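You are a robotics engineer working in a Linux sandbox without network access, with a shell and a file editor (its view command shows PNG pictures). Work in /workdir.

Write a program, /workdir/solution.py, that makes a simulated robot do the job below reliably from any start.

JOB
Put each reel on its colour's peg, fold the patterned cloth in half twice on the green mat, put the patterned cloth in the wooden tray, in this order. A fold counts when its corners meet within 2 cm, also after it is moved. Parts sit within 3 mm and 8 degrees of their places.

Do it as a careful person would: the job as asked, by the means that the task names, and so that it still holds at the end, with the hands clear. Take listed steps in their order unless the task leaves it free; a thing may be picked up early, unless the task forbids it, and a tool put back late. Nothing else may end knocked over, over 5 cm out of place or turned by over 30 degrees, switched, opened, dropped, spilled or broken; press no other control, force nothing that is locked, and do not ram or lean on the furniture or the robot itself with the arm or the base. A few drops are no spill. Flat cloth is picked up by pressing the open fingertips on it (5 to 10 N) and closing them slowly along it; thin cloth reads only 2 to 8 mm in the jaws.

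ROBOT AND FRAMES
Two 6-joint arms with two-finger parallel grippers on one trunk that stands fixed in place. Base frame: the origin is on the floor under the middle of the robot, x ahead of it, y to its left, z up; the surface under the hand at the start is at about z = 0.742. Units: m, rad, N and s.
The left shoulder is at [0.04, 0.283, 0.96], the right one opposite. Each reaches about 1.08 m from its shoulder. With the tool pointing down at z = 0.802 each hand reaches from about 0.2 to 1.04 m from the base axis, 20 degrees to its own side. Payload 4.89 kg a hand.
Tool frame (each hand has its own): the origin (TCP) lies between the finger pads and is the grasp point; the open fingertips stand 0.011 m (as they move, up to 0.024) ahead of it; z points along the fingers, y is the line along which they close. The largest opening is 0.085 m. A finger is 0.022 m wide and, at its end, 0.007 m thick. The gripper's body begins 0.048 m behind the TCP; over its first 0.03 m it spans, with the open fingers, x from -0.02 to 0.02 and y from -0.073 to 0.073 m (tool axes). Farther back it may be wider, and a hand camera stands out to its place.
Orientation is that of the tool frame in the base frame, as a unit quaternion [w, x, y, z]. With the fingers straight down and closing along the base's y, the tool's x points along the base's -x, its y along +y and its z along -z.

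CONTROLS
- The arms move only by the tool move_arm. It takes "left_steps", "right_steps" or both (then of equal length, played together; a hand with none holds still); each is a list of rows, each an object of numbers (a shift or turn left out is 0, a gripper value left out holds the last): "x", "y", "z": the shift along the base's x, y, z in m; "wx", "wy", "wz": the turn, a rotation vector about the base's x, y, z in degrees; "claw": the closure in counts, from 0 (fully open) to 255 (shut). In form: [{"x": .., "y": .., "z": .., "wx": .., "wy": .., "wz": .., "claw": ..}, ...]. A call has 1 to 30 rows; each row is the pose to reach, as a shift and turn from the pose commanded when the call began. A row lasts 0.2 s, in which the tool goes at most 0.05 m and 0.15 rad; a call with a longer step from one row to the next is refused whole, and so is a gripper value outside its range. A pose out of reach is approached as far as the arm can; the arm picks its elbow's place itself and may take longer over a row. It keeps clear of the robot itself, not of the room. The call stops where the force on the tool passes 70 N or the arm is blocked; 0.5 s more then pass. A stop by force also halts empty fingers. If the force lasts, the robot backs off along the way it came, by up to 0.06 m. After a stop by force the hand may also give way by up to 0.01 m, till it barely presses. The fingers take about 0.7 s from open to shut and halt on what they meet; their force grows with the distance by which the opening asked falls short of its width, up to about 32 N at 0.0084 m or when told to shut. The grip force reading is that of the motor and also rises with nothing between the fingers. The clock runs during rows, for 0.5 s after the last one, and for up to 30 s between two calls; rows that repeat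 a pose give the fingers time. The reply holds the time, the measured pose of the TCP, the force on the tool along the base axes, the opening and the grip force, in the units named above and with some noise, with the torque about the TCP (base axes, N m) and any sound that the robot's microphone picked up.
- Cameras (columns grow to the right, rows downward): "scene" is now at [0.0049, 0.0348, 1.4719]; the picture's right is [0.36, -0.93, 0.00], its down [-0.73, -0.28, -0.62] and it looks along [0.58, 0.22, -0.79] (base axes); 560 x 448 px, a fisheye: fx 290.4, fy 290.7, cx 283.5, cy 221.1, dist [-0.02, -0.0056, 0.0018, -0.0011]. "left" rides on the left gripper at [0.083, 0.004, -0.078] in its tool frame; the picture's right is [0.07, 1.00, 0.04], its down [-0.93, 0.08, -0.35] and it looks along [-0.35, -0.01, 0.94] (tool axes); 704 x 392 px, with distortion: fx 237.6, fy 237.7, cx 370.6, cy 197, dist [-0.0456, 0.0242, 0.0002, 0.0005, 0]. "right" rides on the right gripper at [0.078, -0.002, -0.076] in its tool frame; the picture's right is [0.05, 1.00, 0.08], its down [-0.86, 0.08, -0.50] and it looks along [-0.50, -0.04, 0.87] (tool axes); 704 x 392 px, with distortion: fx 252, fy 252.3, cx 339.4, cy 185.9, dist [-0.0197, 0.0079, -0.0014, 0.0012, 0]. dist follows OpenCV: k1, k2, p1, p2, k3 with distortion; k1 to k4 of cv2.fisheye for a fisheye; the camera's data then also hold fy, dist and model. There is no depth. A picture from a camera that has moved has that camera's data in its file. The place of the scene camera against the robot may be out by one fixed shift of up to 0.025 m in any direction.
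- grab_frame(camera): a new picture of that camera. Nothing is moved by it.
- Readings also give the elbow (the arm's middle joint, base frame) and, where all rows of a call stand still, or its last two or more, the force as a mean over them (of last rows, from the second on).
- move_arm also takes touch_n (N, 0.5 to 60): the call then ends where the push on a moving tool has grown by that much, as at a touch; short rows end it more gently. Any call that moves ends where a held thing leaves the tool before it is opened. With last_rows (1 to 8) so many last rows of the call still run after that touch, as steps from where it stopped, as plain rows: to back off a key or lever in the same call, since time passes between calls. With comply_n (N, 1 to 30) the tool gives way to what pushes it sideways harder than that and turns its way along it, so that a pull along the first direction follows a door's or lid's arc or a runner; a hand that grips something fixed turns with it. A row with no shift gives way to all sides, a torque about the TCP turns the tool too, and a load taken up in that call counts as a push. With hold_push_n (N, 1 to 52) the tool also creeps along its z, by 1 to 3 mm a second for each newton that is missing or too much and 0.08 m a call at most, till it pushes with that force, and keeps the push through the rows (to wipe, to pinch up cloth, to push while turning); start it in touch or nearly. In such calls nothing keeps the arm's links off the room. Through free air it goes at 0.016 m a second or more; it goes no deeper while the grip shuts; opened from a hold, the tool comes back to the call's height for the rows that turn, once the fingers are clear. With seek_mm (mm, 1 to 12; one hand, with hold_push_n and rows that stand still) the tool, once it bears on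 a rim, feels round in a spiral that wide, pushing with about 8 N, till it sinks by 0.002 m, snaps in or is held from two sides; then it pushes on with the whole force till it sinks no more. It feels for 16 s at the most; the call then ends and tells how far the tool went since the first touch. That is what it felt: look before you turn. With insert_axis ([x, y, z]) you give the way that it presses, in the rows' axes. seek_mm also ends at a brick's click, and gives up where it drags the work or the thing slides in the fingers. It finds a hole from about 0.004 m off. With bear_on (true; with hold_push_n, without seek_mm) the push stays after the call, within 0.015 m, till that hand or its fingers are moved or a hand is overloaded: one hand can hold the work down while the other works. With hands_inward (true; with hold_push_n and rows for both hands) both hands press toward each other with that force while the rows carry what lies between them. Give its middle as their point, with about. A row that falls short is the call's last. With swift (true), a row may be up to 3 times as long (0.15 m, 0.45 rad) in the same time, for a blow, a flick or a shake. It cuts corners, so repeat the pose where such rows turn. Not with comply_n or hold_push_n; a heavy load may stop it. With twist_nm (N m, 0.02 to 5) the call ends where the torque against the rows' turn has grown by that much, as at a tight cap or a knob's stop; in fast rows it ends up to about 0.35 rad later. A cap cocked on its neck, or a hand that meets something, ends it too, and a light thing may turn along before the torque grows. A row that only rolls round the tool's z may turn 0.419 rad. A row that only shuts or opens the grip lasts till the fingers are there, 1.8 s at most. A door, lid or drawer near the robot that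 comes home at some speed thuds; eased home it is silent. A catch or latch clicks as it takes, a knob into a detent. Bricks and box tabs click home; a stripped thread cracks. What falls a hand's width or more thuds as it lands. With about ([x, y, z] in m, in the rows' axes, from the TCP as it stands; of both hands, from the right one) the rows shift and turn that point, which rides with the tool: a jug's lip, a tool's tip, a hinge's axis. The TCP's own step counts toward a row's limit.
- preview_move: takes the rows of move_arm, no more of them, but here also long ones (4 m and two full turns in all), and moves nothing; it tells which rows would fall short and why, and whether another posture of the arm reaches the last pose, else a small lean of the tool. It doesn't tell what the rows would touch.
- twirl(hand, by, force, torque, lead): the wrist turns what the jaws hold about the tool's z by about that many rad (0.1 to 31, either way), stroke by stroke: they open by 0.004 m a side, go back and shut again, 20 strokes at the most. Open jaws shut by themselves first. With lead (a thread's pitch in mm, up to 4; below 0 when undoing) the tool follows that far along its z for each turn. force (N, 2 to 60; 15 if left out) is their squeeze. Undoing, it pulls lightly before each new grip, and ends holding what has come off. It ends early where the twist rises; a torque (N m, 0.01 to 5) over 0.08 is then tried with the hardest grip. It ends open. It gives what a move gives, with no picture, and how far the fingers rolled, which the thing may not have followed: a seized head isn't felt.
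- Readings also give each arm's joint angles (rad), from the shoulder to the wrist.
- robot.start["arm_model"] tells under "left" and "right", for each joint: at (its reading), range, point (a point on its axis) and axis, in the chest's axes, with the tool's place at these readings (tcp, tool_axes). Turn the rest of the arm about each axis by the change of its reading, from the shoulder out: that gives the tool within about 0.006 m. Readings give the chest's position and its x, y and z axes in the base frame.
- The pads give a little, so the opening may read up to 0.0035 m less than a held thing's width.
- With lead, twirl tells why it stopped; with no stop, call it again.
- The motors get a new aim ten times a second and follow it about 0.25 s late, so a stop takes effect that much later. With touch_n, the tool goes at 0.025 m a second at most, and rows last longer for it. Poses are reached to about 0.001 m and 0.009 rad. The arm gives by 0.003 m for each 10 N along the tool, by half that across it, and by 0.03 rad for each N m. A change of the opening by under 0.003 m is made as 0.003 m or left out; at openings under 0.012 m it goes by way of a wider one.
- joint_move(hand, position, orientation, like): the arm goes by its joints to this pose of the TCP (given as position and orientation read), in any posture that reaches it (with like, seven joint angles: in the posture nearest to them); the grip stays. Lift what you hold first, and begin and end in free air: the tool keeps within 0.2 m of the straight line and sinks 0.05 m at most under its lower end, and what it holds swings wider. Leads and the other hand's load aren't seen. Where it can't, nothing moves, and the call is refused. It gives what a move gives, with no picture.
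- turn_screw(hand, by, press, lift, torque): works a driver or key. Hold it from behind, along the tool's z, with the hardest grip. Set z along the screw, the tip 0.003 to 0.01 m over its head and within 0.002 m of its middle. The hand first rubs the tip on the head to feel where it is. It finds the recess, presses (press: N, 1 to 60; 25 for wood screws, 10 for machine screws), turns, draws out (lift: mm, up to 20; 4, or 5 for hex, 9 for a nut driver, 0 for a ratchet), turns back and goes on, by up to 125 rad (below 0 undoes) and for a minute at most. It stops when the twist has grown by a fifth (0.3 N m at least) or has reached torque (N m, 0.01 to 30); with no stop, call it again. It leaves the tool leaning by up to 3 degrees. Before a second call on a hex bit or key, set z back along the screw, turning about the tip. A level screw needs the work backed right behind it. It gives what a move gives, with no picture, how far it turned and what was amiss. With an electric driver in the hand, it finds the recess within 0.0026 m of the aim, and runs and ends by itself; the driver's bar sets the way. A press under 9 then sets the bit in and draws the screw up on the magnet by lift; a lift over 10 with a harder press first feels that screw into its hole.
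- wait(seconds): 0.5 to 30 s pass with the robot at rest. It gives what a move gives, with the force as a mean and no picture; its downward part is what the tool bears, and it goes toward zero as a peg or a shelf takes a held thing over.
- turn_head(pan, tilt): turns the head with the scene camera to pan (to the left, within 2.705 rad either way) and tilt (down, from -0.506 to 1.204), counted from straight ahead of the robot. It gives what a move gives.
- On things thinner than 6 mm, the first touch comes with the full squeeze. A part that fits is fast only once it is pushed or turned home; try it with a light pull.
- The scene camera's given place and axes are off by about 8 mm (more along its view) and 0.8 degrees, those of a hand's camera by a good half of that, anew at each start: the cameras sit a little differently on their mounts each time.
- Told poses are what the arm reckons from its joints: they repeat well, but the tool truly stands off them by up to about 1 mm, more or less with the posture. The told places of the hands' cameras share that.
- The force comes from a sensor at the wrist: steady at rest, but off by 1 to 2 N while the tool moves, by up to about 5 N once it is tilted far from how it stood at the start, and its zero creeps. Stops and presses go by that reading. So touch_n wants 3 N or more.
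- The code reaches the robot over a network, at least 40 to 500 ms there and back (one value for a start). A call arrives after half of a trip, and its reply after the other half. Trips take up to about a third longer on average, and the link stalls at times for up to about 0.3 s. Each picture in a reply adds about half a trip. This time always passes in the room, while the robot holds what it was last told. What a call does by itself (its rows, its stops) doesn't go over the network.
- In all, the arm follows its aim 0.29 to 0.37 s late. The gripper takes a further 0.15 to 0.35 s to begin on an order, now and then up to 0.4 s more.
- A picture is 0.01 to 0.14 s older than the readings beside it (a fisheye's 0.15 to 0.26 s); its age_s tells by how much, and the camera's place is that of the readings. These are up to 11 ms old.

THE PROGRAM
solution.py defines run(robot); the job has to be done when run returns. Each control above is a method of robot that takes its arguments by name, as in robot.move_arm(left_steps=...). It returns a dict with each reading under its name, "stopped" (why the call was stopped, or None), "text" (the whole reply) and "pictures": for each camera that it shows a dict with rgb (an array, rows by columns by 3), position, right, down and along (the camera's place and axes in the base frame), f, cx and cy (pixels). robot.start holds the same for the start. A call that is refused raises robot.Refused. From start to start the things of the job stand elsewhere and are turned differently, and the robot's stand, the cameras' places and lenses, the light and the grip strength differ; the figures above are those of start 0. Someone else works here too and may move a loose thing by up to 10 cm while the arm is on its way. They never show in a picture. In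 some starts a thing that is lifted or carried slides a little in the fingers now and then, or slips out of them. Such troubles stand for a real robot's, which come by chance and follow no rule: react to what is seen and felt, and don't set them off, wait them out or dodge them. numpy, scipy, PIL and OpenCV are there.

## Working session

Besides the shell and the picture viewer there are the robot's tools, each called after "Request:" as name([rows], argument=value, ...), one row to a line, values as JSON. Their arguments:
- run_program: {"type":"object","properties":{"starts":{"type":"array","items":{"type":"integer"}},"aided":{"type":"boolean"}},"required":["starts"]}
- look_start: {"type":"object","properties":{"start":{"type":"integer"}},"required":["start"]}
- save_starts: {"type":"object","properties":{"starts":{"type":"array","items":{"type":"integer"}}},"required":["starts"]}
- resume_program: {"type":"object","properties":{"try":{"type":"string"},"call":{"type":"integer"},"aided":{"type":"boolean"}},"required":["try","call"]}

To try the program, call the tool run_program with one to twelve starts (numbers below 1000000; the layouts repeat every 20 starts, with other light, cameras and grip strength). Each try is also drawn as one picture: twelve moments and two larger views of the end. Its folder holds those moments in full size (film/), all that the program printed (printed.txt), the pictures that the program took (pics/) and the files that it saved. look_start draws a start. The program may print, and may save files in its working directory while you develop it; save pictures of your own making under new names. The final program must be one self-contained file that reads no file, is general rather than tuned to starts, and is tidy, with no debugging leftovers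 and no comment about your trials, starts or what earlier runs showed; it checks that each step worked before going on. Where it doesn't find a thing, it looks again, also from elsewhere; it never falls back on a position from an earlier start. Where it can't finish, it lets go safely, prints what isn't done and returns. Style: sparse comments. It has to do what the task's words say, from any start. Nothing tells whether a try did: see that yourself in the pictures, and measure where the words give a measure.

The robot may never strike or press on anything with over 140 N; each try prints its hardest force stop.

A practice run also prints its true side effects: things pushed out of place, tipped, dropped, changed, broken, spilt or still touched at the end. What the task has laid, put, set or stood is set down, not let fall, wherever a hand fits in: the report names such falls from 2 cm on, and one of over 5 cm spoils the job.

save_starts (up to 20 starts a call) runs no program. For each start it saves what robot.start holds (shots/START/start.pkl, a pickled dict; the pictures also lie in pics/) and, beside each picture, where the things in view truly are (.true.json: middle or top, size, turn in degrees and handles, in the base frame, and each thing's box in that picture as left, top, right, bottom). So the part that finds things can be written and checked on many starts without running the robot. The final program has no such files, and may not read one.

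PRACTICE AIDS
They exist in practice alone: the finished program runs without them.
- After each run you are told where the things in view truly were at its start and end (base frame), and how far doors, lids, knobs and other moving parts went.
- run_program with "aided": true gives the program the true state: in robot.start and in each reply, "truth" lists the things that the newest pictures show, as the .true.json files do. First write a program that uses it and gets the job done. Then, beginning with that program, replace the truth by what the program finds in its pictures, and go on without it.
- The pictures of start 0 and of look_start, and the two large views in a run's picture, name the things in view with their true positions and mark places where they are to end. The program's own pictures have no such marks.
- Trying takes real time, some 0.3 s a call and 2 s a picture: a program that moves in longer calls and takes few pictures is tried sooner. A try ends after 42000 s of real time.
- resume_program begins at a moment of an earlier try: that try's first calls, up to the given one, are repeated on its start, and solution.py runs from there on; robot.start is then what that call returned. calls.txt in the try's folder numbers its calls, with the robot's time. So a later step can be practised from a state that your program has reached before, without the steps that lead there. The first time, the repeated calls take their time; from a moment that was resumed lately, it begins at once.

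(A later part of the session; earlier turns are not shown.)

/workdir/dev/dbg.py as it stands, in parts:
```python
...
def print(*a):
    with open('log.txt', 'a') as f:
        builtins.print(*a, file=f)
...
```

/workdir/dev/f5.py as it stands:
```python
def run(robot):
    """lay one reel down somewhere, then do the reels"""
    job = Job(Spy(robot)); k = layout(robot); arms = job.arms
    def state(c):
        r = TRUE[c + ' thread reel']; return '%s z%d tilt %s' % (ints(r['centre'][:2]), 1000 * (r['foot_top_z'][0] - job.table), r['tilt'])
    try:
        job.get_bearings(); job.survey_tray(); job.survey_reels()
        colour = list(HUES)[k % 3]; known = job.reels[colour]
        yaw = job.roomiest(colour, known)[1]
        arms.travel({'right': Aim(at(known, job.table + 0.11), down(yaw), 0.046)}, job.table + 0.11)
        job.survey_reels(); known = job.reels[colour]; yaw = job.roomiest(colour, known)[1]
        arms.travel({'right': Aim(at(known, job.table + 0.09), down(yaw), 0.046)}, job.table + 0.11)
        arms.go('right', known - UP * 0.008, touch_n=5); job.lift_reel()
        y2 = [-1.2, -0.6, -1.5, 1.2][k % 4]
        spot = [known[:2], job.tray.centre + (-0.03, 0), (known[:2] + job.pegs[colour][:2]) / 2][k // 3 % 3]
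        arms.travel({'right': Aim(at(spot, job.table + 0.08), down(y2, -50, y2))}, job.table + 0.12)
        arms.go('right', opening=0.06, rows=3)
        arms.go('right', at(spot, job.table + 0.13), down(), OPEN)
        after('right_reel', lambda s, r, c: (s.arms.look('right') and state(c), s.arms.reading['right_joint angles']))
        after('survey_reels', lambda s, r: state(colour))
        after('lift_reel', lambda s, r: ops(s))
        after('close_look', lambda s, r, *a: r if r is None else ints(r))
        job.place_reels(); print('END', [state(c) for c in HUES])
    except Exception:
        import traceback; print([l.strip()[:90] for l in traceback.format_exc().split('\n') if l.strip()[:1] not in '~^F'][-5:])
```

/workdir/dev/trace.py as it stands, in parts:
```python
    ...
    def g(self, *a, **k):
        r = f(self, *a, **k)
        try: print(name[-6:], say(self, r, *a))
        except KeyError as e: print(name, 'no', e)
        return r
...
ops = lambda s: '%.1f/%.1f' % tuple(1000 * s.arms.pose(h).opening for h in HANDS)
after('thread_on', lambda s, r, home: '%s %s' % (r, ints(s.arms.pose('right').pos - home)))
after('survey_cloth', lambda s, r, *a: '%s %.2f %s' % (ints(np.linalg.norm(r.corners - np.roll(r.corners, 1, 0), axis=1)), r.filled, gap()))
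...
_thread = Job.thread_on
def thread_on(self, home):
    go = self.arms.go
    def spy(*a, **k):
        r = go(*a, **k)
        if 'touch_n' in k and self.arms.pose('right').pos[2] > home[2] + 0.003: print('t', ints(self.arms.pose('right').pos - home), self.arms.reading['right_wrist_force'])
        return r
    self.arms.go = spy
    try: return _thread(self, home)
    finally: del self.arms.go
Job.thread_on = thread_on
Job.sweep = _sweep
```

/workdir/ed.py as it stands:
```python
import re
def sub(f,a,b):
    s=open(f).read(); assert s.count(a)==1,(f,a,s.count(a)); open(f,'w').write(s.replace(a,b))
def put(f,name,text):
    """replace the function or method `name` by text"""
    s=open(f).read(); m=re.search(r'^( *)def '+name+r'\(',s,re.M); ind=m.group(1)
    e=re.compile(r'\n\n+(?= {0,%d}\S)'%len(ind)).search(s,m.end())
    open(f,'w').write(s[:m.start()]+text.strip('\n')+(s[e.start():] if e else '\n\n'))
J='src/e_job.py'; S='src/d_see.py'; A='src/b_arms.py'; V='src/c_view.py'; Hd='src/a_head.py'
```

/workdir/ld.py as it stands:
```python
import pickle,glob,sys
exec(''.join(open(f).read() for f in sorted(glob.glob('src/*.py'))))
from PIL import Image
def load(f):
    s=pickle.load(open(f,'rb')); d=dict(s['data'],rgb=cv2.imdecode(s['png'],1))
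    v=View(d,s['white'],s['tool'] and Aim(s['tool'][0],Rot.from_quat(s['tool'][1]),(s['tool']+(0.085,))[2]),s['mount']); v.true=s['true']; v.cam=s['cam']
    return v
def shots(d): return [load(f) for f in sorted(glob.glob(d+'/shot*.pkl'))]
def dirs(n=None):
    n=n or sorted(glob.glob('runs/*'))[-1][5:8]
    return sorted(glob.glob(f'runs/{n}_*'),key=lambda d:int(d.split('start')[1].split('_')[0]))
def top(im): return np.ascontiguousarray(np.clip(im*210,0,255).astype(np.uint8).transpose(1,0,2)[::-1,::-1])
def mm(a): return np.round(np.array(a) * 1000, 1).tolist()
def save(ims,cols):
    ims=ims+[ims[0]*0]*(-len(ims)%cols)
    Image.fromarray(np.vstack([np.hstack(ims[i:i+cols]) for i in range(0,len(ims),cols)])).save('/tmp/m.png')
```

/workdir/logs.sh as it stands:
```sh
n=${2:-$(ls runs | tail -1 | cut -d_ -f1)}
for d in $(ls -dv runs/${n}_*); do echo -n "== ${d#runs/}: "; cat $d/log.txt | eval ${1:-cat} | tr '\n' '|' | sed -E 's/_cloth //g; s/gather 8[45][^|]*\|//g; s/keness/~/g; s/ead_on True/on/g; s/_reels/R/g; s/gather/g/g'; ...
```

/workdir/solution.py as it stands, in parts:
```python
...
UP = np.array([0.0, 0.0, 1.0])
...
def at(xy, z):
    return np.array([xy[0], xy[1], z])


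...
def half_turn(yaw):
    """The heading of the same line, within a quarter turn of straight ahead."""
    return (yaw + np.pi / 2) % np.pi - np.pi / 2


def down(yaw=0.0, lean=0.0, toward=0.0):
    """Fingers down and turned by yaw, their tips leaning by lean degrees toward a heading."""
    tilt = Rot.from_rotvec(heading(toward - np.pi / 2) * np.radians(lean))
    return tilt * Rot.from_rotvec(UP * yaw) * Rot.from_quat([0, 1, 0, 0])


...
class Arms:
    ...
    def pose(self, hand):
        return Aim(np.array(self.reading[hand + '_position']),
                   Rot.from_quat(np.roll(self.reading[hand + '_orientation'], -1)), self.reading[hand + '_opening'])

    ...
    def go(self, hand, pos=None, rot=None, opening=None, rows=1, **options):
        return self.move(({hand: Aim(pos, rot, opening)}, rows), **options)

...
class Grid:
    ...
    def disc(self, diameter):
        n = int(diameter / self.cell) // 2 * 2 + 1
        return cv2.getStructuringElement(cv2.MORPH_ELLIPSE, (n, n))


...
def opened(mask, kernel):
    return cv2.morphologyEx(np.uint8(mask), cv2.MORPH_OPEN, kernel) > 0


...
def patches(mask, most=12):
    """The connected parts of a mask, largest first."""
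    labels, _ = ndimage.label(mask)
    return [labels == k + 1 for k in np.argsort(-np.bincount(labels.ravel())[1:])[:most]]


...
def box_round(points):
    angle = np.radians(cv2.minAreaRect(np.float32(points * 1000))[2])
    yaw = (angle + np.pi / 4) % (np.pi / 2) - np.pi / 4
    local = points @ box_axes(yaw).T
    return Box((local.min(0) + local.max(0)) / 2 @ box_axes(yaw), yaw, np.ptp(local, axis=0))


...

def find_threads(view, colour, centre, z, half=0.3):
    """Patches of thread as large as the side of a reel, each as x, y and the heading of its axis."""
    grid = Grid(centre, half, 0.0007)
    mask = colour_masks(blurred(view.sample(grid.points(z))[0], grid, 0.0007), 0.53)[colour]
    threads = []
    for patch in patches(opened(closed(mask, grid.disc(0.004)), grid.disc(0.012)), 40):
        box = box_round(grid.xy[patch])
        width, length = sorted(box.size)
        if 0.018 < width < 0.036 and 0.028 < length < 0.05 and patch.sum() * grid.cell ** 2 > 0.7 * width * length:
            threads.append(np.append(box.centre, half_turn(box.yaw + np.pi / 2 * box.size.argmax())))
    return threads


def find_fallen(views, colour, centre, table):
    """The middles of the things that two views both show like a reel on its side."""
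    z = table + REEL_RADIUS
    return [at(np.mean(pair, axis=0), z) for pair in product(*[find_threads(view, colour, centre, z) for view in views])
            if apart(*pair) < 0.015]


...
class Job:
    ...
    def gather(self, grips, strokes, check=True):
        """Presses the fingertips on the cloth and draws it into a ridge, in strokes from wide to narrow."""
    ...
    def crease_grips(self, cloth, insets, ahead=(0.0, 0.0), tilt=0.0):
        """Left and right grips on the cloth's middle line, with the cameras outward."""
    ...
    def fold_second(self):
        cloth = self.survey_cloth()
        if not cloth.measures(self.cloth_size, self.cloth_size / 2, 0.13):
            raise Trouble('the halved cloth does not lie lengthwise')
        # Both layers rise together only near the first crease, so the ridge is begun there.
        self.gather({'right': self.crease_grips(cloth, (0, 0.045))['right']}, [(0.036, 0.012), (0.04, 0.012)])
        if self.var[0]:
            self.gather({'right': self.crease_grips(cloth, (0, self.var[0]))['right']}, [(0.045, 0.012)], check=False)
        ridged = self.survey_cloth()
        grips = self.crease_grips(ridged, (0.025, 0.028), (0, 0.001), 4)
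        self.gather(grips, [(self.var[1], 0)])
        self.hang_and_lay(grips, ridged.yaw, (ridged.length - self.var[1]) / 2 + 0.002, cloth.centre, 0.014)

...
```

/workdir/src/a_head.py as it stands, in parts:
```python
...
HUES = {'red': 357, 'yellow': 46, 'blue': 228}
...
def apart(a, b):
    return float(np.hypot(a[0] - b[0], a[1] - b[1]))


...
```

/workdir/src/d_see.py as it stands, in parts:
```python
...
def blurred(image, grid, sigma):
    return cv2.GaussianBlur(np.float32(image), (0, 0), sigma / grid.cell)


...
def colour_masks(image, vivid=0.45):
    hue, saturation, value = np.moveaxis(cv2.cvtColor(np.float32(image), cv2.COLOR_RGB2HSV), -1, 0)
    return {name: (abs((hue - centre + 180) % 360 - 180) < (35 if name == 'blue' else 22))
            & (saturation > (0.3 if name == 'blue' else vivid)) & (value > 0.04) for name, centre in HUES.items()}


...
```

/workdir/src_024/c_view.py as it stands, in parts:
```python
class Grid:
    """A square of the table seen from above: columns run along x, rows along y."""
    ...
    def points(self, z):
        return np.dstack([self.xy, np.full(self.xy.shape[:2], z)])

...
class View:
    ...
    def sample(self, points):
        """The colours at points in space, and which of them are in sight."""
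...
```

Request:
run_program(starts=[0,4,5,7,9,11], aided=true)

```text
start 0: the program ran to its end; ended at 245 s after 139 calls; force stops 0; side effects: none; picture: runs/025_start0/film.png
truly, at the start (base frame, m): blue thread reel middle [0.511, -0.238, 0.764], turned 43.0 degrees; yellow thread reel middle [0.513, -0.086, 0.764], turned -180.0 degrees; red thread reel middle [0.533, -0.286, 0.764], turned -100.0 degrees; patterned cloth middle [0.649, 0.188, 0.745], its own corners [[0.844, 0.025, 0.744], [0.814, 0.38, 0.744], [0.455, 0.352, 0.744], [0.485, -0.006, 0.744]], 100% lying open; green mat top [0.665, 0.164, 0.744], turned 87.0 degrees; order tray top [0.73, -0.232, 0.748], turned -92.0 degrees; wooden tray middle [0.73, -0.232, 0.758], turned -92.0 degrees; reel holder middle [0.453, -0.223, 0.764], turned -96.0 degrees
truly, at the end (base frame, m): blue thread reel middle [0.459, -0.164, 0.776], turned 91.0 degrees; yellow thread reel middle [0.453, -0.223, 0.776], turned 126.0 degrees; red thread reel middle [0.447, -0.282, 0.776], turned -151.0 degrees; patterned cloth middle [0.649, 0.188, 0.745], its own corners [[0.844, 0.025, 0.744], [0.814, 0.38, 0.744], [0.455, 0.352, 0.744], [0.485, -0.006, 0.744]], 100% lying open; green mat top [0.665, 0.164, 0.744], turned 87.0 degrees; order tray top [0.73, -0.232, 0.748], turned -92.0 degrees; reel holder middle [0.453, -0.223, 0.764], turned -96.0 degrees; wooden tray middle [0.73, -0.232, 0.758], turned -92.0 degrees; teal t-shirt middle [0.673, 0.628, 0.768], its own corners (two of the hem, then the upper outer ends) [[0.69, 0.619, 0.743], [0.659, 0.679, 0.744], [0.639, 0.716, 0.748], [0.736, 0.552, 0.743]], the middle of its top edge [0.678, 0.743, 0.744], 24% lying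 open

start 4: the program ran to its end; ended at 163 s after 109 calls; force stops 0; side effects: none; picture: runs/025_start4/film.png
truly, at the start (base frame, m): blue thread reel middle [0.48, -0.326, 0.756], turned -170.0 degrees; yellow thread reel middle [0.597, -0.225, 0.756], turned 92.0 degrees; red thread reel middle [0.514, -0.054, 0.756], turned -139.0 degrees; patterned cloth middle [0.686, 0.193, 0.739], its own corners [[0.883, 0.033, 0.738], [0.849, 0.388, 0.738], [0.49, 0.355, 0.738], [0.524, -0.003, 0.738]], 100% lying open; green mat top [0.709, 0.191, 0.738], turned 87.0 degrees; order tray top [0.77, -0.222, 0.741], turned -100.0 degrees; reel holder middle [0.485, -0.194, 0.756], turned -87.0 degrees; wooden tray middle [0.77, -0.222, 0.752], turned -100.0 degrees
truly, at the end (base frame, m): blue thread reel middle [0.48, -0.326, 0.756], turned -170.0 degrees; yellow thread reel middle [0.765, -0.297, 0.755], turned 20.0 degrees; red thread reel middle [0.514, -0.054, 0.756], turned -139.0 degrees; patterned cloth middle [0.686, 0.193, 0.739], its own corners [[0.883, 0.033, 0.738], [0.849, 0.388, 0.738], [0.49, 0.355, 0.738], [0.524, -0.003, 0.738]], 100% lying open; green mat top [0.709, 0.191, 0.738], turned 87.0 degrees; order tray top [0.77, -0.222, 0.741], turned -100.0 degrees; reel holder middle [0.485, -0.194, 0.756], turned -87.0 degrees; wooden tray middle [0.77, -0.222, 0.752], turned -100.0 degrees; teal t-shirt middle [0.72, 0.655, 0.762], its own corners (two of the hem, then the upper outer ends) [[0.737, 0.647, 0.737], [0.706, 0.707, 0.737], [0.686, 0.744, 0.741], [0.782, 0.579, 0.737]], the middle of its top edge [0.725, 0.77, 0.737], 24% lying open

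start 5: the program ran to its end; ended at 104 s after 59 calls; force stops 0; side effects: blue reel is still touched; picture: runs/025_start5/film.png
truly, at the start (base frame, m): blue thread reel middle [0.62, -0.15, 0.769], turned -14.0 degrees; yellow thread reel middle [0.698, -0.206, 0.769], turned 22.0 degrees; red thread reel middle [0.672, -0.262, 0.769], turned -8.0 degrees; patterned cloth middle [0.833, 0.081, 0.749], its own corners [[1.003, -0.107, 0.748], [1.023, 0.249, 0.748], [0.663, 0.27, 0.748], [0.643, -0.089, 0.748]], 100% lying open; green mat top [0.814, 0.082, 0.748], turned 84.0 degrees; order tray top [0.868, -0.332, 0.751], turned -85.0 degrees; reel holder middle [0.58, -0.289, 0.769], turned -108.0 degrees; wooden tray middle [0.868, -0.332, 0.762], turned -85.0 degrees
truly, at the end (base frame, m): blue thread reel middle [0.787, -0.319, 0.856], turned -53.0 degrees; yellow thread reel middle [0.698, -0.206, 0.769], turned 22.0 degrees; red thread reel middle [0.672, -0.262, 0.769], turned -8.0 degrees; patterned cloth middle [0.833, 0.081, 0.749], its own corners [[1.003, -0.107, 0.748], [1.023, 0.249, 0.748], [0.663, 0.27, 0.748], [0.643, -0.089, 0.748]], 100% lying open; green mat top [0.814, 0.082, 0.748], turned 84.0 degrees; order tray top [0.868, -0.332, 0.751], turned -85.0 degrees; wooden tray middle [0.868, -0.332, 0.762], turned -85.0 degrees; reel holder middle [0.58, -0.289, 0.769], turned -108.0 degrees; glue bottle middle [0.649, 0.53, 0.834], turned -61.0 degrees; teal t-shirt middle [0.848, 0.545, 0.772], its own corners (two of the hem, then the upper outer ends) [[0.865, 0.536, 0.747], [0.836, 0.597, 0.747], [0.818, 0.635, 0.751], [0.906, 0.466, 0.747]], the middle of its top edge [0.858, 0.66, 0.748],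 24% lying open; spray bottle middle [1.034, 0.508, 0.881], turned -169.0 degrees

start 7: the program ran to its end; ended at 142 s after 97 calls; force stops 0; side effects: none; picture: runs/025_start7/film.png
truly, at the start (base frame, m): blue thread reel middle [0.631, -0.308, 0.76], turned 126.0 degrees; yellow thread reel middle [0.63, -0.049, 0.76], turned 78.0 degrees; red thread reel middle [0.637, -0.209, 0.76], turned -101.0 degrees; patterned cloth middle [0.782, 0.22, 0.741], its own corners [[0.969, 0.049, 0.741], [0.956, 0.405, 0.741], [0.596, 0.393, 0.741], [0.61, 0.034, 0.741]], 100% lying open; green mat top [0.759, 0.205, 0.74], turned 90.0 degrees; order tray top [0.805, -0.187, 0.743], turned -86.0 degrees; reel holder middle [0.56, -0.179, 0.76], turned -80.0 degrees; wooden tray middle [0.805, -0.187, 0.753], turned -86.0 degrees
truly, at the end (base frame, m): blue thread reel middle [0.631, -0.308, 0.76], turned 126.0 degrees; yellow thread reel middle [0.641, -0.145, 0.753], turned 27.0 degrees; red thread reel middle [0.637, -0.209, 0.76], turned -101.0 degrees; patterned cloth middle [0.782, 0.22, 0.741], its own corners [[0.969, 0.049, 0.741], [0.956, 0.405, 0.741], [0.596, 0.393, 0.741], [0.61, 0.034, 0.741]], 100% lying open; green mat top [0.759, 0.205, 0.74], turned 90.0 degrees; order tray top [0.805, -0.187, 0.743], turned -86.0 degrees; reel holder middle [0.56, -0.179, 0.76], turned -80.0 degrees; wooden tray middle [0.805, -0.187, 0.753], turned -86.0 degrees; teal t-shirt middle [0.749, 0.669, 0.764], its own corners (two of the hem, then the upper outer ends) [[0.766, 0.661, 0.74], [0.733, 0.719, 0.74], [0.711, 0.756, 0.744], [0.815, 0.596, 0.739]], the middle of its top edge [0.749, 0.784, 0.74], 24% lying open

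start 9: the program ran to its end; ended at 221 s after 141 calls; force stops 0; side effects: none; picture: runs/025_start9/film.png
truly, at the start (base frame, m): blue thread reel middle [0.597, -0.213, 0.763], turned 74.0 degrees; yellow thread reel middle [0.635, -0.397, 0.763], turned -141.0 degrees; red thread reel middle [0.712, -0.254, 0.763], turned -41.0 degrees; patterned cloth middle [0.827, 0.021, 0.744], its own corners [[0.997, -0.167, 0.744], [1.017, 0.189, 0.744], [0.658, 0.211, 0.744], [0.637, -0.148, 0.744]], 100% lying open; green mat top [0.81, 0.024, 0.743], turned 84.0 degrees; order tray top [0.869, -0.354, 0.746], turned -91.0 degrees; reel holder middle [0.571, -0.346, 0.763], turned -95.0 degrees; glue bottle middle [0.647, 0.447, 0.829], turned -63.0 degrees; wooden tray middle [0.869, -0.354, 0.756], turned -91.0 degrees
truly, at the end (base frame, m): blue thread reel middle [0.573, -0.282, 0.776], turned 116.0 degrees; yellow thread reel middle [0.565, -0.342, 0.776], turned -94.0 degrees; red thread reel middle [0.56, -0.402, 0.776], turned -122.0 degrees; patterned cloth middle [0.827, 0.021, 0.744], its own corners [[0.997, -0.167, 0.744], [1.017, 0.189, 0.744], [0.658, 0.211, 0.744], [0.637, -0.148, 0.744]], 100% lying open; green mat top [0.81, 0.024, 0.743], turned 84.0 degrees; order tray top [0.869, -0.354, 0.746], turned -91.0 degrees; reel holder middle [0.566, -0.343, 0.763], turned -96.0 degrees; glue bottle middle [0.647, 0.447, 0.829], turned -63.0 degrees; teal t-shirt middle [0.847, 0.487, 0.767], its own corners (two of the hem, then the upper outer ends) [[0.864, 0.478, 0.743], [0.836, 0.539, 0.743], [0.818, 0.578, 0.747], [0.905, 0.408, 0.742]], the middle of its top edge [0.858, 0.601, 0.743], 24% lying open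; wooden tray middle [0.869, -0.354, 0.756], turned -91.0 degrees; spray bottle middle [1.041, 0.406, 0.876], turned -172.0 degrees

start 11: the program ran to its end; ended at 243 s after 169 calls; force stops 0; side effects: none; picture: runs/025_start11/film.png
truly, at the start (base frame, m): blue thread reel middle [0.537, -0.279, 0.761], turned 87.0 degrees; yellow thread reel middle [0.49, -0.426, 0.761], turned 171.0 degrees; red thread reel middle [0.517, -0.359, 0.761], turned -63.0 degrees; patterned cloth middle [0.656, 0.022, 0.743], its own corners [[0.828, -0.165, 0.742], [0.845, 0.191, 0.742], [0.485, 0.209, 0.742], [0.469, -0.15, 0.742]], 100% lying open; green mat top [0.664, 0.051, 0.742], turned 85.0 degrees; order tray top [0.7, -0.332, 0.745], turned -99.0 degrees; reel holder middle [0.437, -0.323, 0.761], turned -95.0 degrees; wooden tray middle [0.7, -0.332, 0.756], turned -99.0 degrees
truly, at the end (base frame, m): blue thread reel middle [0.441, -0.265, 0.773], turned -98.0 degrees; yellow thread reel middle [0.437, -0.323, 0.773], turned -153.0 degrees; red thread reel middle [0.433, -0.382, 0.773], turned -15.0 degrees; patterned cloth middle [0.656, 0.022, 0.743], its own corners [[0.828, -0.165, 0.742], [0.845, 0.191, 0.742], [0.485, 0.209, 0.742], [0.469, -0.15, 0.742]], 100% lying open; green mat top [0.664, 0.051, 0.742], turned 85.0 degrees; order tray top [0.7, -0.332, 0.745], turned -99.0 degrees; reel holder middle [0.437, -0.323, 0.761], turned -94.0 degrees; wooden tray middle [0.7, -0.332, 0.756], turned -99.0 degrees; teal t-shirt middle [0.693, 0.515, 0.766], its own corners (two of the hem, then the upper outer ends) [[0.71, 0.505, 0.741], [0.681, 0.566, 0.741], [0.663, 0.604, 0.745], [0.752, 0.436, 0.741]], the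 middle of its top edge [0.702, 0.629, 0.741], 24% lying open; spray bottle middle [0.97, 0.375, 0.875], turned 170.0 degrees
```

```bash
cd /workdir && bash logs.sh; cat > t7.py <<'E'
from ld import *
ims=[]
for d in dirs('025'):
    V=shots(d)
    if d[-1] in '457': ims+=[np.asarray(v.data['rgb'],np.uint8)[::,60:660] for v in V[-1:]]; ims.append(cv2.resize(np.array(Image.open(sorted(glob.glob(d+'/film/*'))[-1]).convert('RGB')),(600,392)))
save(ims,2)
E
python3 t7.py
```

```text
== 025_start0: R ryb|R ryb|R ryb|R 547,-324 z0 tilt 180|e_look 547,-324,784|t_reel 85.1/28.3|e_look 447,-282,754|on 0,0,1|R yb|R 447,-282 z12 tilt 180|e_look 512,-86,784|t_reel 85.1/28.3|e_look 453,-223,754|on 0,0,1|R b|R 447,-282 z12 tilt 180|e_look 511,-238,785|t_reel 85.1/28.3|e_look 459,-164,754|on 0,0,1|R |R 447,-282 z12 tilt 180|END ['447,-282 z12 tilt 180', '453,-223 z12 tilt 0', '459,-164 z12 tilt 0']|
== 025_start4: R ryb|R ryb|['loose = self.surveyR()', 'r = f(self, *a, **k)', 'r = f(self, *a, **k)', "raise Trouble('a reel or its peg is not in sight')", '<run_path>.Trouble: a reel or its peg is not in sight']|
== 025_start5: R ryb|R ryb|   REACH ['right hand out of reach, approached as far as the arm can: row 9 (row 9: joint 3 at its end (1 is at the shoulder); short by 0.01 m and 0.035 rad)'] [-0.199, 0.414, 0.0, 1.246, 1.662, 1.573, -0.199] [-0.157, 1.372, 0.0, 0.058, 0.641, 1.257, 0.286]|["arms.travel({'right': Aim(at(spot, job.table + 0.08), down(y2, -50, y2))}, job.table + 0.1", 'self.move(({hand: above(hand, self.aim[hand]._replace(opening=None)) for hand in aims}, 1)', '({hand: above(hand, aim) for hand, aim in aims.items()}, 1), (aims, 1))', "raise Trouble('a pose is out of reach')", '<run_path>.Trouble: a pose is out of reach']|
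== 025_start7: R ryb|R ryb|['loose = self.surveyR()', 'r = f(self, *a, **k)', 'r = f(self, *a, **k)', "raise Trouble('a reel or its peg is not in sight')", '<run_path>.Trouble: a reel or its peg is not in sight']|
== 025_start9: R ryb|R ryb|R ryb|R 693,-244 z0 tilt 180|e_look 692,-243,784|t_reel 85.1/28.9|e_look 565,-405,753|on 0,0,2|R yb|R 566,-406 z12 tilt 180|e_look 635,-397,783|t_reel 85.1/28.9|e_look 570,-345,753|t 0,0,29 [0.1, -0.3, -0.3]|on -6,2,0|R b|R 560,-403 z12 tilt 180|e_look 596,-212,784|t_reel 85.1/28.9|e_look 571,-283,753|t 1,1,28 [0.0, -0.9, 0.5]|   STOP 209.7 stopped in row 2 (right hand): it sank and bears again, or is held from two sides; the commanded pose is now t|on 0,1,-1|R |R 560,-402 z12 tilt 180|END ['560,-402 z12 tilt 180', '565,-342 z12 tilt 0', '573,-282 z12 tilt 0']|
== 025_start11: R ryb|R ryb|R ryb|R 505,-231 z-1 tilt 90|e_look 506,-233,-983|t_reel 85.2/27.6|t_reel ('647,-278 z5 tilt 180', [-0.382, 0.819, 0.0, 1.696, 1.62, 0.578, 0.59])|R ryb|R 647,-278 z5 tilt 180|e_look 648,-278,787|t_reel 85.2/27.6|e_look 442,-265,752|on 0,0,0|R ry|R 441,-265 z12 tilt 180|e_look 490,-426,782|t_reel 85.2/28.1|e_look 437,-323,752|on -1,0,0|R r|R 441,-265 z12 tilt 180|e_look 517,-360,782|t_reel 85.2/28.1|e_look 432,-382,752|on 0,0,0|R |R 441,-265 z12 tilt 180|END ['433,-382 z12 tilt 0', '437,-323 z12 tilt 0', '441,-265 z12 tilt 180']|
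```

View /tmp/m.png

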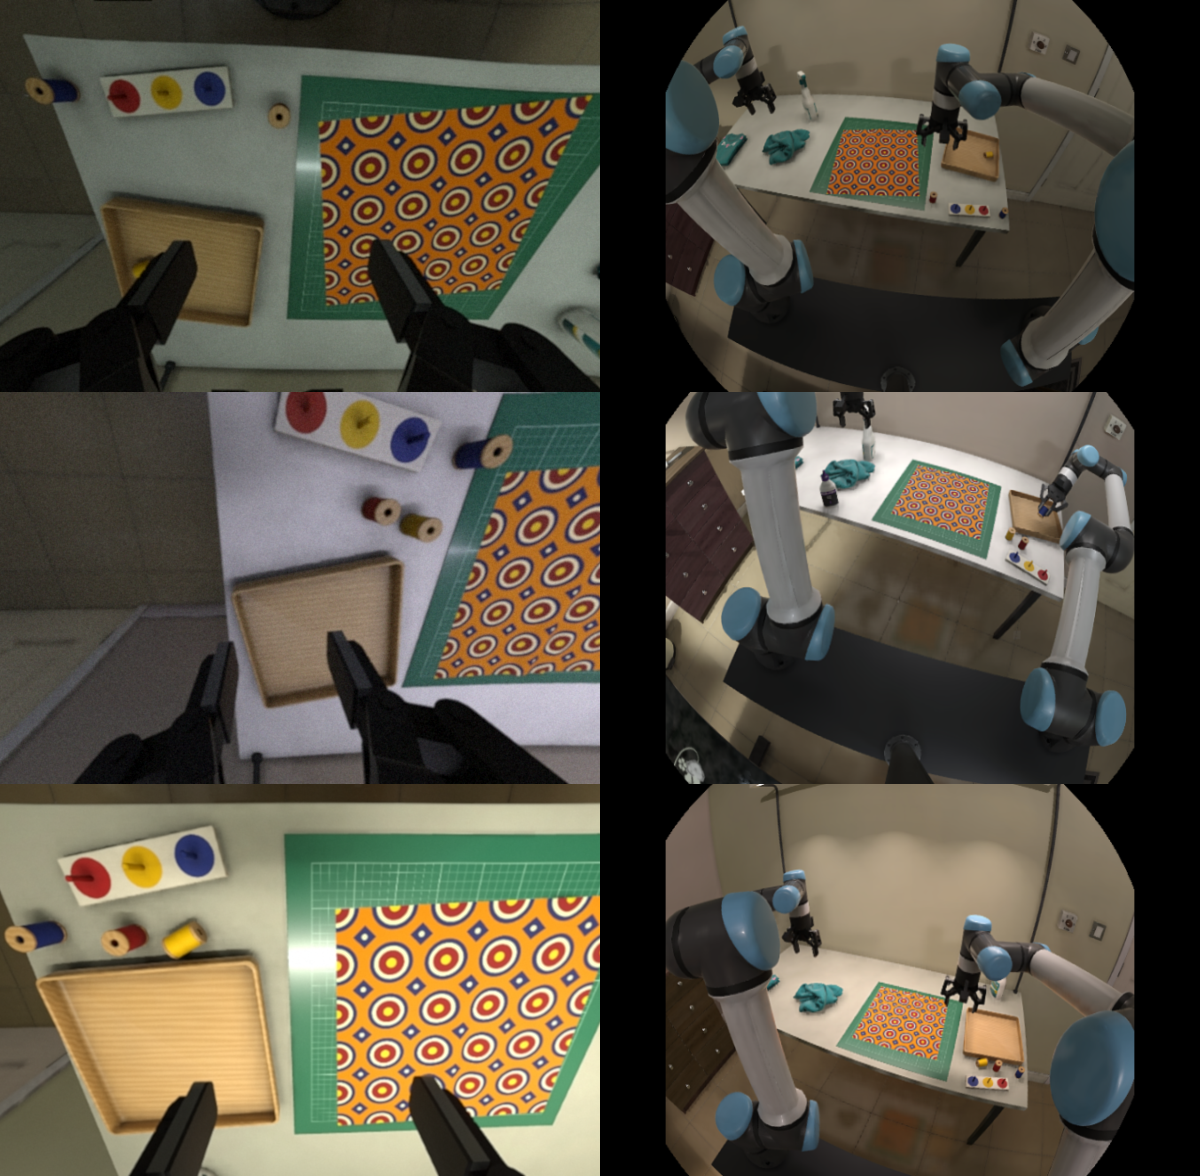

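```bash
cd /workdir && cat > t7.py <<'E'
from ld import *
ims=[]
for s in '47':
    V=shots('runs/025_start'+s)[-12:]
    r=V[-1].true['yellow thread reel']; g=Grid(r['centre'],0.05,0.0007)
    I=[blurred(v.sample(g.points(r['centre'][2]))[0],g,0.0007) for v in V[:10]]
    ims+=[top(i) for i in I]+[top(cv2.cvtColor(i,cv2.COLOR_RGB2HSV)[...,1:2]*np.where(colour_masks(i,0.53)['yellow'][...,None],(1,1,0),(1,1,1))) for i in I]
for s,c in ((0,'red'),(9,'red'),(11,'blue')):
    for v in shots('runs/025_start%d'%s):
        if v.tool and 0.04<v.tool.opening<0.05:
            r=min([v.true[k+' thread reel'] for k in HUES],key=lambda r:apart(r['centre'],v.tool.pos+v.tool.rot.apply([0.045,0,0])))
            ims.append(cv2.resize(top(v.sample(Grid(r['centre'],0.02,0.00028).points(r['foot_top_z'][1]))[0]),ims[0].shape[:2])); cv2.putText(ims[-1],str(r['tilt']),(2,14),0,0.5,(255,0,0))
save(ims,10)
E
python3 t7.py
```

```text
(no output)
```

View /tmp/m.png

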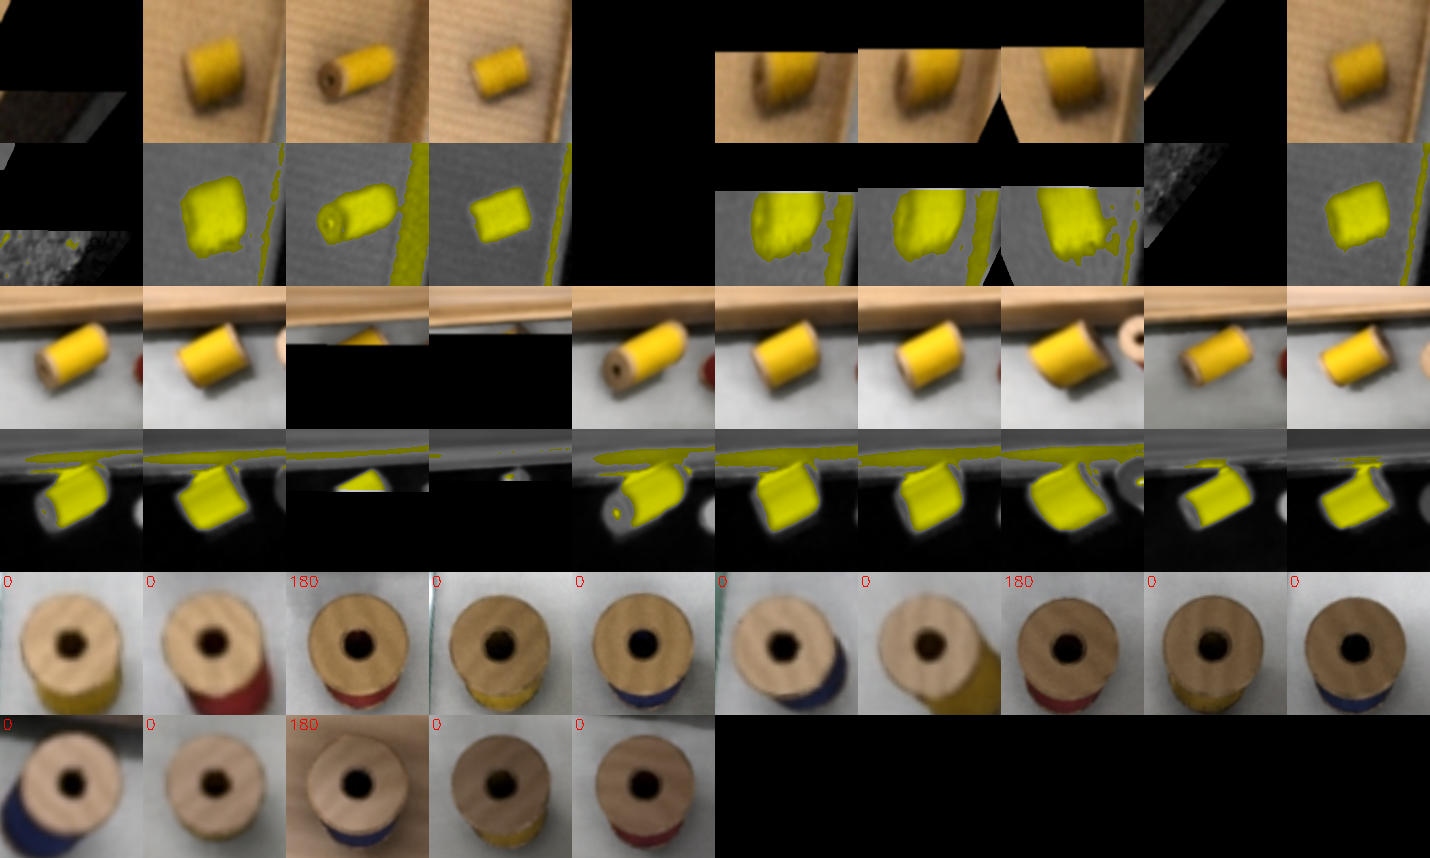

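```bash
cd /workdir && cat > /tmp/e.py <<'E'
from ed import *
put(S,'find_threads','''
def find_threads(view, colour, centre, z, half=0.3):
    """Patches of thread as large as the side of a reel, each as x, y and the heading of its axis."""
    grid = Grid(centre, half, 0.001)
    image = blurred(view.sample(grid.points(z))[0], grid, 0.001)
    threads = []
    for vivid in (0.74, 0.64, 0.52):
        for patch in patches(opened(colour_masks(image, vivid)[colour], grid.disc(0.012)), 40):
            box = box_round(grid.xy[patch])
            width, length = sorted(box.size)
            solid = patch.sum() * grid.cell ** 2 > 0.75 * width * length
            new = all(apart(box.centre, thread) > 0.02 for thread in threads)
            if 0.02 < width < 0.042 and 0.03 < length < 0.055 and solid and new:
                threads.append(np.append(box.centre, half_turn(box.yaw + np.pi / 2 * box.size.argmax())))
    return threads
''')
put(J,'thread_on','''
    def thread_on(self, home):
        """Lowers the held reel over a peg and tells whether it went down."""
        arms = self.arms
        arms.go('right', at(home, arms.aim['right'].pos[2]), rows=3)
        arms.go('right', home + UP * 0.045, rows=2)
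        below = home - UP * 0.007
        for push in (dict(pos=below, touch_n=4), dict(pos=below, touch_n=8), dict(rows=2, hold_push_n=8, seek_mm=6)):
            arms.go('right', **push)
            if arms.pose('right').pos[2] < home[2] + 0.016:
                return True
        return False
''')
sub(J,'''        if self.var[0]:
            self.gather({'right': self.crease_grips(cloth, (0, self.var[0]))['right']}, [(0.045, 0.012)], check=False)
''','')
sub(J,"(0.025, 0.028), (0, 0.001), 4)","(0.025, 0.028), (0.002, 0.002), 4)")
sub(J,"[(self.var[1], 0)]","[(0.06, 0)]")
sub(J,"(ridged.length - self.var[1]) / 2 + 0.002","ridged.length / 2 - 0.028")
E
PYTHONPATH=. python3 /tmp/e.py
cat > t7.py <<'E'
from ld import *
for d,col in (('025_start4','yellow'),('025_start7','yellow'),('024_start56','red')):
    V=shots('runs/'+d)[-12:]; r=V[-1].true[col+' thread reel']; z=V[-1].true['reel holder']['foot_top_z'][0]
    print(d,[[np.round(1000*(x[:2]-r['centre'][:2])).astype(int).tolist() for x in find_fallen(V[k:k+2],col,(V[k].tool.pos+V[k+1].tool.pos)/2,z) if x[1]-r['centre'][1]<0.17] for k in range(0,12,2)])
E
python3 t7.py
python3 - <<'E'
import re
s=open('/workdir/dev/f5.py').read()
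s=s.replace("[-1.2, -0.6, -1.5, 1.2][k % 4]","[-1.45, -1.3, -1.5, -1.6][k % 4]").replace("0.08), down(y2, -50, y2)","0.07), down(y2, -68, y2)").replace("job.tray.centre + (-0.03, 0)","job.tray.centre + (-0.07, 0)")
open('/workdir/dev/f5.py','w').write(s)
E
cat src/*.py dev/dbg.py dev/trace.py dev/f5.py > solution.py; python3 -c "import solution"
```

```text
025_start4 [[[-281, 103]], [[3, -7]], [[-281, 104]], [[-282, 102]], [[-279, 103]], [[-279, 107]]]
025_start7 [[[-81, -33], [3, -1]], [], [[-81, -32], [6, -5]], [[2, 2], [-82, -34]], [[-80, -33], [0, 0]], [[-80, -29], [5, -8]]]
024_start56 [[[5, -4], [-77, 44]], [[-76, 42], [9, -6]], [[4, -3], [-78, 43]], [[3, -2], [-75, 44]], [], []]
```

Request:
run_program(starts=[0,4,5,7,9,8], aided=true)

```text
start 0: the program ran to its end; ended at 171 s after 97 calls; force stops 0; side effects: red reel on the floor; picture: runs/026_start0/film.png
truly, at the start (base frame, m): blue thread reel middle [0.511, -0.238, 0.764], turned 43.0 degrees; yellow thread reel middle [0.513, -0.086, 0.764], turned -180.0 degrees; red thread reel middle [0.533, -0.286, 0.764], turned -100.0 degrees; patterned cloth middle [0.649, 0.188, 0.745], its own corners [[0.844, 0.025, 0.744], [0.814, 0.38, 0.744], [0.455, 0.352, 0.744], [0.485, -0.006, 0.744]], 100% lying open; green mat top [0.665, 0.164, 0.744], turned 87.0 degrees; order tray top [0.73, -0.232, 0.748], turned -92.0 degrees; wooden tray middle [0.73, -0.232, 0.758], turned -92.0 degrees; reel holder middle [0.453, -0.223, 0.764], turned -96.0 degrees
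truly, at the end (base frame, m): blue thread reel middle [0.511, -0.238, 0.764], turned 43.0 degrees; yellow thread reel middle [0.513, -0.086, 0.764], turned -180.0 degrees; red thread reel middle [0.707, -0.499, 0.017], turned -158.0 degrees; patterned cloth middle [0.649, 0.188, 0.745], its own corners [[0.844, 0.025, 0.744], [0.814, 0.38, 0.744], [0.455, 0.352, 0.744], [0.485, -0.006, 0.744]], 100% lying open; green mat top [0.665, 0.164, 0.744], turned 87.0 degrees; order tray top [0.73, -0.232, 0.748], turned -92.0 degrees; reel holder middle [0.453, -0.223, 0.764], turned -96.0 degrees; wooden tray middle [0.73, -0.232, 0.758], turned -92.0 degrees; teal t-shirt middle [0.673, 0.628, 0.768], its own corners (two of the hem, then the upper outer ends) [[0.69, 0.619, 0.743], [0.659, 0.679, 0.744], [0.639, 0.716, 0.748], [0.736, 0.552, 0.743]], the middle of its top edge [0.678, 0.743, 0.744], 24% lying open

start 4: the program ran to its end; ended at 345 s after 234 calls; force stops 0; side effects: none; picture: runs/026_start4/film.png
truly, at the start (base frame, m): blue thread reel middle [0.48, -0.326, 0.756], turned -170.0 degrees; yellow thread reel middle [0.597, -0.225, 0.756], turned 92.0 degrees; red thread reel middle [0.514, -0.054, 0.756], turned -139.0 degrees; patterned cloth middle [0.686, 0.193, 0.739], its own corners [[0.883, 0.033, 0.738], [0.849, 0.388, 0.738], [0.49, 0.355, 0.738], [0.524, -0.003, 0.738]], 100% lying open; green mat top [0.709, 0.191, 0.738], turned 87.0 degrees; order tray top [0.77, -0.222, 0.741], turned -100.0 degrees; reel holder middle [0.485, -0.194, 0.756], turned -87.0 degrees; wooden tray middle [0.77, -0.222, 0.752], turned -100.0 degrees
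truly, at the end (base frame, m): blue thread reel middle [0.48, -0.326, 0.756], turned -170.0 degrees; yellow thread reel middle [0.717, -0.166, 0.761], turned -131.0 degrees; red thread reel middle [0.514, -0.054, 0.756], turned -139.0 degrees; patterned cloth middle [0.686, 0.193, 0.739], its own corners [[0.883, 0.033, 0.738], [0.849, 0.388, 0.738], [0.49, 0.355, 0.738], [0.524, -0.003, 0.738]], 100% lying open; green mat top [0.709, 0.191, 0.738], turned 87.0 degrees; order tray top [0.77, -0.222, 0.741], turned -100.0 degrees; wooden tray middle [0.77, -0.222, 0.752], turned -100.0 degrees; reel holder middle [0.485, -0.194, 0.756], turned -87.0 degrees; teal t-shirt middle [0.72, 0.655, 0.762], its own corners (two of the hem, then the upper outer ends) [[0.737, 0.647, 0.737], [0.706, 0.707, 0.737], [0.686, 0.744, 0.741], [0.782, 0.579, 0.737]], the middle of its top edge [0.725, 0.77, 0.737], 24% lying open

start 5: the program ran to its end; ended at 345 s after 199 calls; force stops 0; side effects: none; picture: runs/026_start5/film.png
truly, at the start (base frame, m): blue thread reel middle [0.62, -0.15, 0.769], turned -14.0 degrees; yellow thread reel middle [0.698, -0.206, 0.769], turned 22.0 degrees; red thread reel middle [0.672, -0.262, 0.769], turned -8.0 degrees; patterned cloth middle [0.833, 0.081, 0.749], its own corners [[1.003, -0.107, 0.748], [1.023, 0.249, 0.748], [0.663, 0.27, 0.748], [0.643, -0.089, 0.748]], 100% lying open; green mat top [0.814, 0.082, 0.748], turned 84.0 degrees; order tray top [0.868, -0.332, 0.751], turned -85.0 degrees; reel holder middle [0.58, -0.289, 0.769], turned -108.0 degrees; wooden tray middle [0.868, -0.332, 0.762], turned -85.0 degrees
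truly, at the end (base frame, m): blue thread reel middle [0.6, -0.229, 0.782], turned -177.0 degrees; yellow thread reel middle [0.581, -0.29, 0.782], turned 58.0 degrees; red thread reel middle [0.561, -0.348, 0.782], turned -3.0 degrees; patterned cloth middle [0.833, 0.081, 0.749], its own corners [[1.003, -0.107, 0.748], [1.023, 0.249, 0.748], [0.663, 0.27, 0.748], [0.643, -0.089, 0.748]], 100% lying open; green mat top [0.814, 0.082, 0.748], turned 84.0 degrees; order tray top [0.869, -0.332, 0.751], turned -85.0 degrees; reel holder middle [0.58, -0.289, 0.769], turned -108.0 degrees; glue bottle middle [0.649, 0.53, 0.834], turned -61.0 degrees; wooden tray middle [0.869, -0.332, 0.762], turned -85.0 degrees; teal t-shirt middle [0.848, 0.545, 0.772], its own corners (two of the hem, then the upper outer ends) [[0.865, 0.536, 0.747], [0.836, 0.597, 0.747], [0.818, 0.635, 0.751], [0.906, 0.466, 0.747]], the middle of its top edge [0.858, 0.66, 0.748], 24% lying open; spray bottle middle [1.034, 0.508, 0.881], turned -169.0 degrees

start 7: the program ran to its end; ended at 487 s after 342 calls; force stops 0; side effects: none; picture: runs/026_start7/film.png
truly, at the start (base frame, m): blue thread reel middle [0.631, -0.308, 0.76], turned 126.0 degrees; yellow thread reel middle [0.63, -0.049, 0.76], turned 78.0 degrees; red thread reel middle [0.637, -0.209, 0.76], turned -101.0 degrees; patterned cloth middle [0.782, 0.22, 0.741], its own corners [[0.969, 0.049, 0.741], [0.956, 0.405, 0.741], [0.596, 0.393, 0.741], [0.61, 0.034, 0.741]], 100% lying open; green mat top [0.759, 0.205, 0.74], turned 90.0 degrees; order tray top [0.805, -0.187, 0.743], turned -86.0 degrees; reel holder middle [0.56, -0.179, 0.76], turned -80.0 degrees; wooden tray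 middle [0.805, -0.187, 0.753], turned -86.0 degrees
truly, at the end (base frame, m): blue thread reel middle [0.631, -0.308, 0.76], turned 126.0 degrees; yellow thread reel middle [0.752, -0.132, 0.765], turned 151.0 degrees; red thread reel middle [0.637, -0.209, 0.76], turned -101.0 degrees; patterned cloth middle [0.782, 0.22, 0.741], its own corners [[0.969, 0.049, 0.741], [0.956, 0.405, 0.741], [0.596, 0.393, 0.741], [0.61, 0.034, 0.741]], 100% lying open; green mat top [0.759, 0.205, 0.74], turned 90.0 degrees; order tray top [0.805, -0.187, 0.743], turned -86.0 degrees; wooden tray middle [0.805, -0.187, 0.753], turned -86.0 degrees; reel holder middle [0.56, -0.179, 0.76], turned -80.0 degrees; teal t-shirt middle [0.749, 0.669, 0.764], its own corners (two of the hem, then the upper outer ends) [[0.766, 0.661, 0.74], [0.733, 0.719, 0.74], [0.711, 0.756, 0.744], [0.815, 0.596, 0.739]], the middle of its top edge [0.749, 0.784, 0.74], 24% lying open; spray bottle middle [1.122, -0.194, 0.873], turned -164.0 degrees

start 9: the program ran to its end; ended at 388 s after 264 calls; force stops 0; side effects: none; picture: runs/026_start9/film.png
truly, at the start (base frame, m): blue thread reel middle [0.597, -0.213, 0.763], turned 74.0 degrees; yellow thread reel middle [0.635, -0.397, 0.763], turned -141.0 degrees; red thread reel middle [0.712, -0.254, 0.763], turned -41.0 degrees; patterned cloth middle [0.827, 0.021, 0.744], its own corners [[0.997, -0.167, 0.744], [1.017, 0.189, 0.744], [0.658, 0.211, 0.744], [0.637, -0.148, 0.744]], 100% lying open; green mat top [0.81, 0.024, 0.743], turned 84.0 degrees; order tray top [0.869, -0.354, 0.746], turned -91.0 degrees; reel holder middle [0.571, -0.346, 0.763], turned -95.0 degrees; glue bottle middle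 [0.647, 0.447, 0.829], turned -63.0 degrees; wooden tray middle [0.869, -0.354, 0.756], turned -91.0 degrees
truly, at the end (base frame, m): blue thread reel middle [0.576, -0.285, 0.776], turned 141.0 degrees; yellow thread reel middle [0.57, -0.346, 0.776], turned -100.0 degrees; red thread reel middle [0.566, -0.405, 0.776], turned -5.0 degrees; patterned cloth middle [0.827, 0.021, 0.744], its own corners [[0.997, -0.167, 0.744], [1.017, 0.189, 0.744], [0.658, 0.211, 0.744], [0.637, -0.148, 0.744]], 100% lying open; green mat top [0.81, 0.024, 0.743], turned 84.0 degrees; order tray top [0.869, -0.354, 0.746], turned -91.0 degrees; reel holder middle [0.571, -0.346, 0.763], turned -95.0 degrees; glue bottle middle [0.647, 0.447, 0.829], turned -63.0 degrees; teal t-shirt middle [0.847, 0.487, 0.767], its own corners (two of the hem, then the upper outer ends) [[0.864, 0.478, 0.743], [0.836, 0.539, 0.743], [0.818, 0.578, 0.747], [0.905, 0.408, 0.742]], the middle of its top edge [0.858, 0.601, 0.743], 24% lying open; wooden tray middle [0.869, -0.354, 0.756], turned -91.0 degrees; spray bottle middle [1.041, 0.406, 0.876], turned -172.0 degrees

start 8: the program ran to its end; ended at 270 s after 175 calls; force stops 0; side effects: none; picture: runs/026_start8/film.png
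truly, at the start (base frame, m): blue thread reel middle [0.624, -0.442, 0.766], turned -121.0 degrees; yellow thread reel middle [0.612, -0.255, 0.766], turned 4.0 degrees; red thread reel middle [0.575, -0.441, 0.766], turned -9.0 degrees; patterned cloth middle [0.689, 0.089, 0.746], its own corners [[0.873, -0.085, 0.746], [0.865, 0.272, 0.746], [0.505, 0.265, 0.746], [0.513, -0.095, 0.746]], 100% lying open; green mat top [0.679, 0.07, 0.746], turned 93.0 degrees; order tray top [0.793, -0.321, 0.748], turned -81.0 degrees; reel holder middle [0.516, -0.332, 0.766], turned -92.0 degrees; wooden tray middle [0.793, -0.321, 0.758], turned -81.0 degrees
truly, at the end (base frame, m): blue thread reel middle [0.518, -0.27, 0.778], turned -16.0 degrees; yellow thread reel middle [0.516, -0.332, 0.778], turned 46.0 degrees; red thread reel middle [0.513, -0.393, 0.778], turned 38.0 degrees; patterned cloth middle [0.689, 0.089, 0.746], its own corners [[0.873, -0.085, 0.746], [0.865, 0.272, 0.746], [0.505, 0.265, 0.746], [0.513, -0.095, 0.746]], 100% lying open; green mat top [0.679, 0.07, 0.746], turned 93.0 degrees; order tray top [0.793, -0.321, 0.748], turned -81.0 degrees; reel holder middle [0.516, -0.332, 0.766], turned -92.0 degrees; teal t-shirt middle [0.642, 0.533, 0.769], its own corners (two of the hem, then the upper outer ends) [[0.66, 0.526, 0.745], [0.623, 0.583, 0.745], [0.599, 0.618, 0.749], [0.712, 0.464, 0.744]], the middle of its top edge [0.635, 0.648, 0.745], 24% lying open; wooden tray middle [0.793, -0.321, 0.758], turned -81.0 degrees
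```

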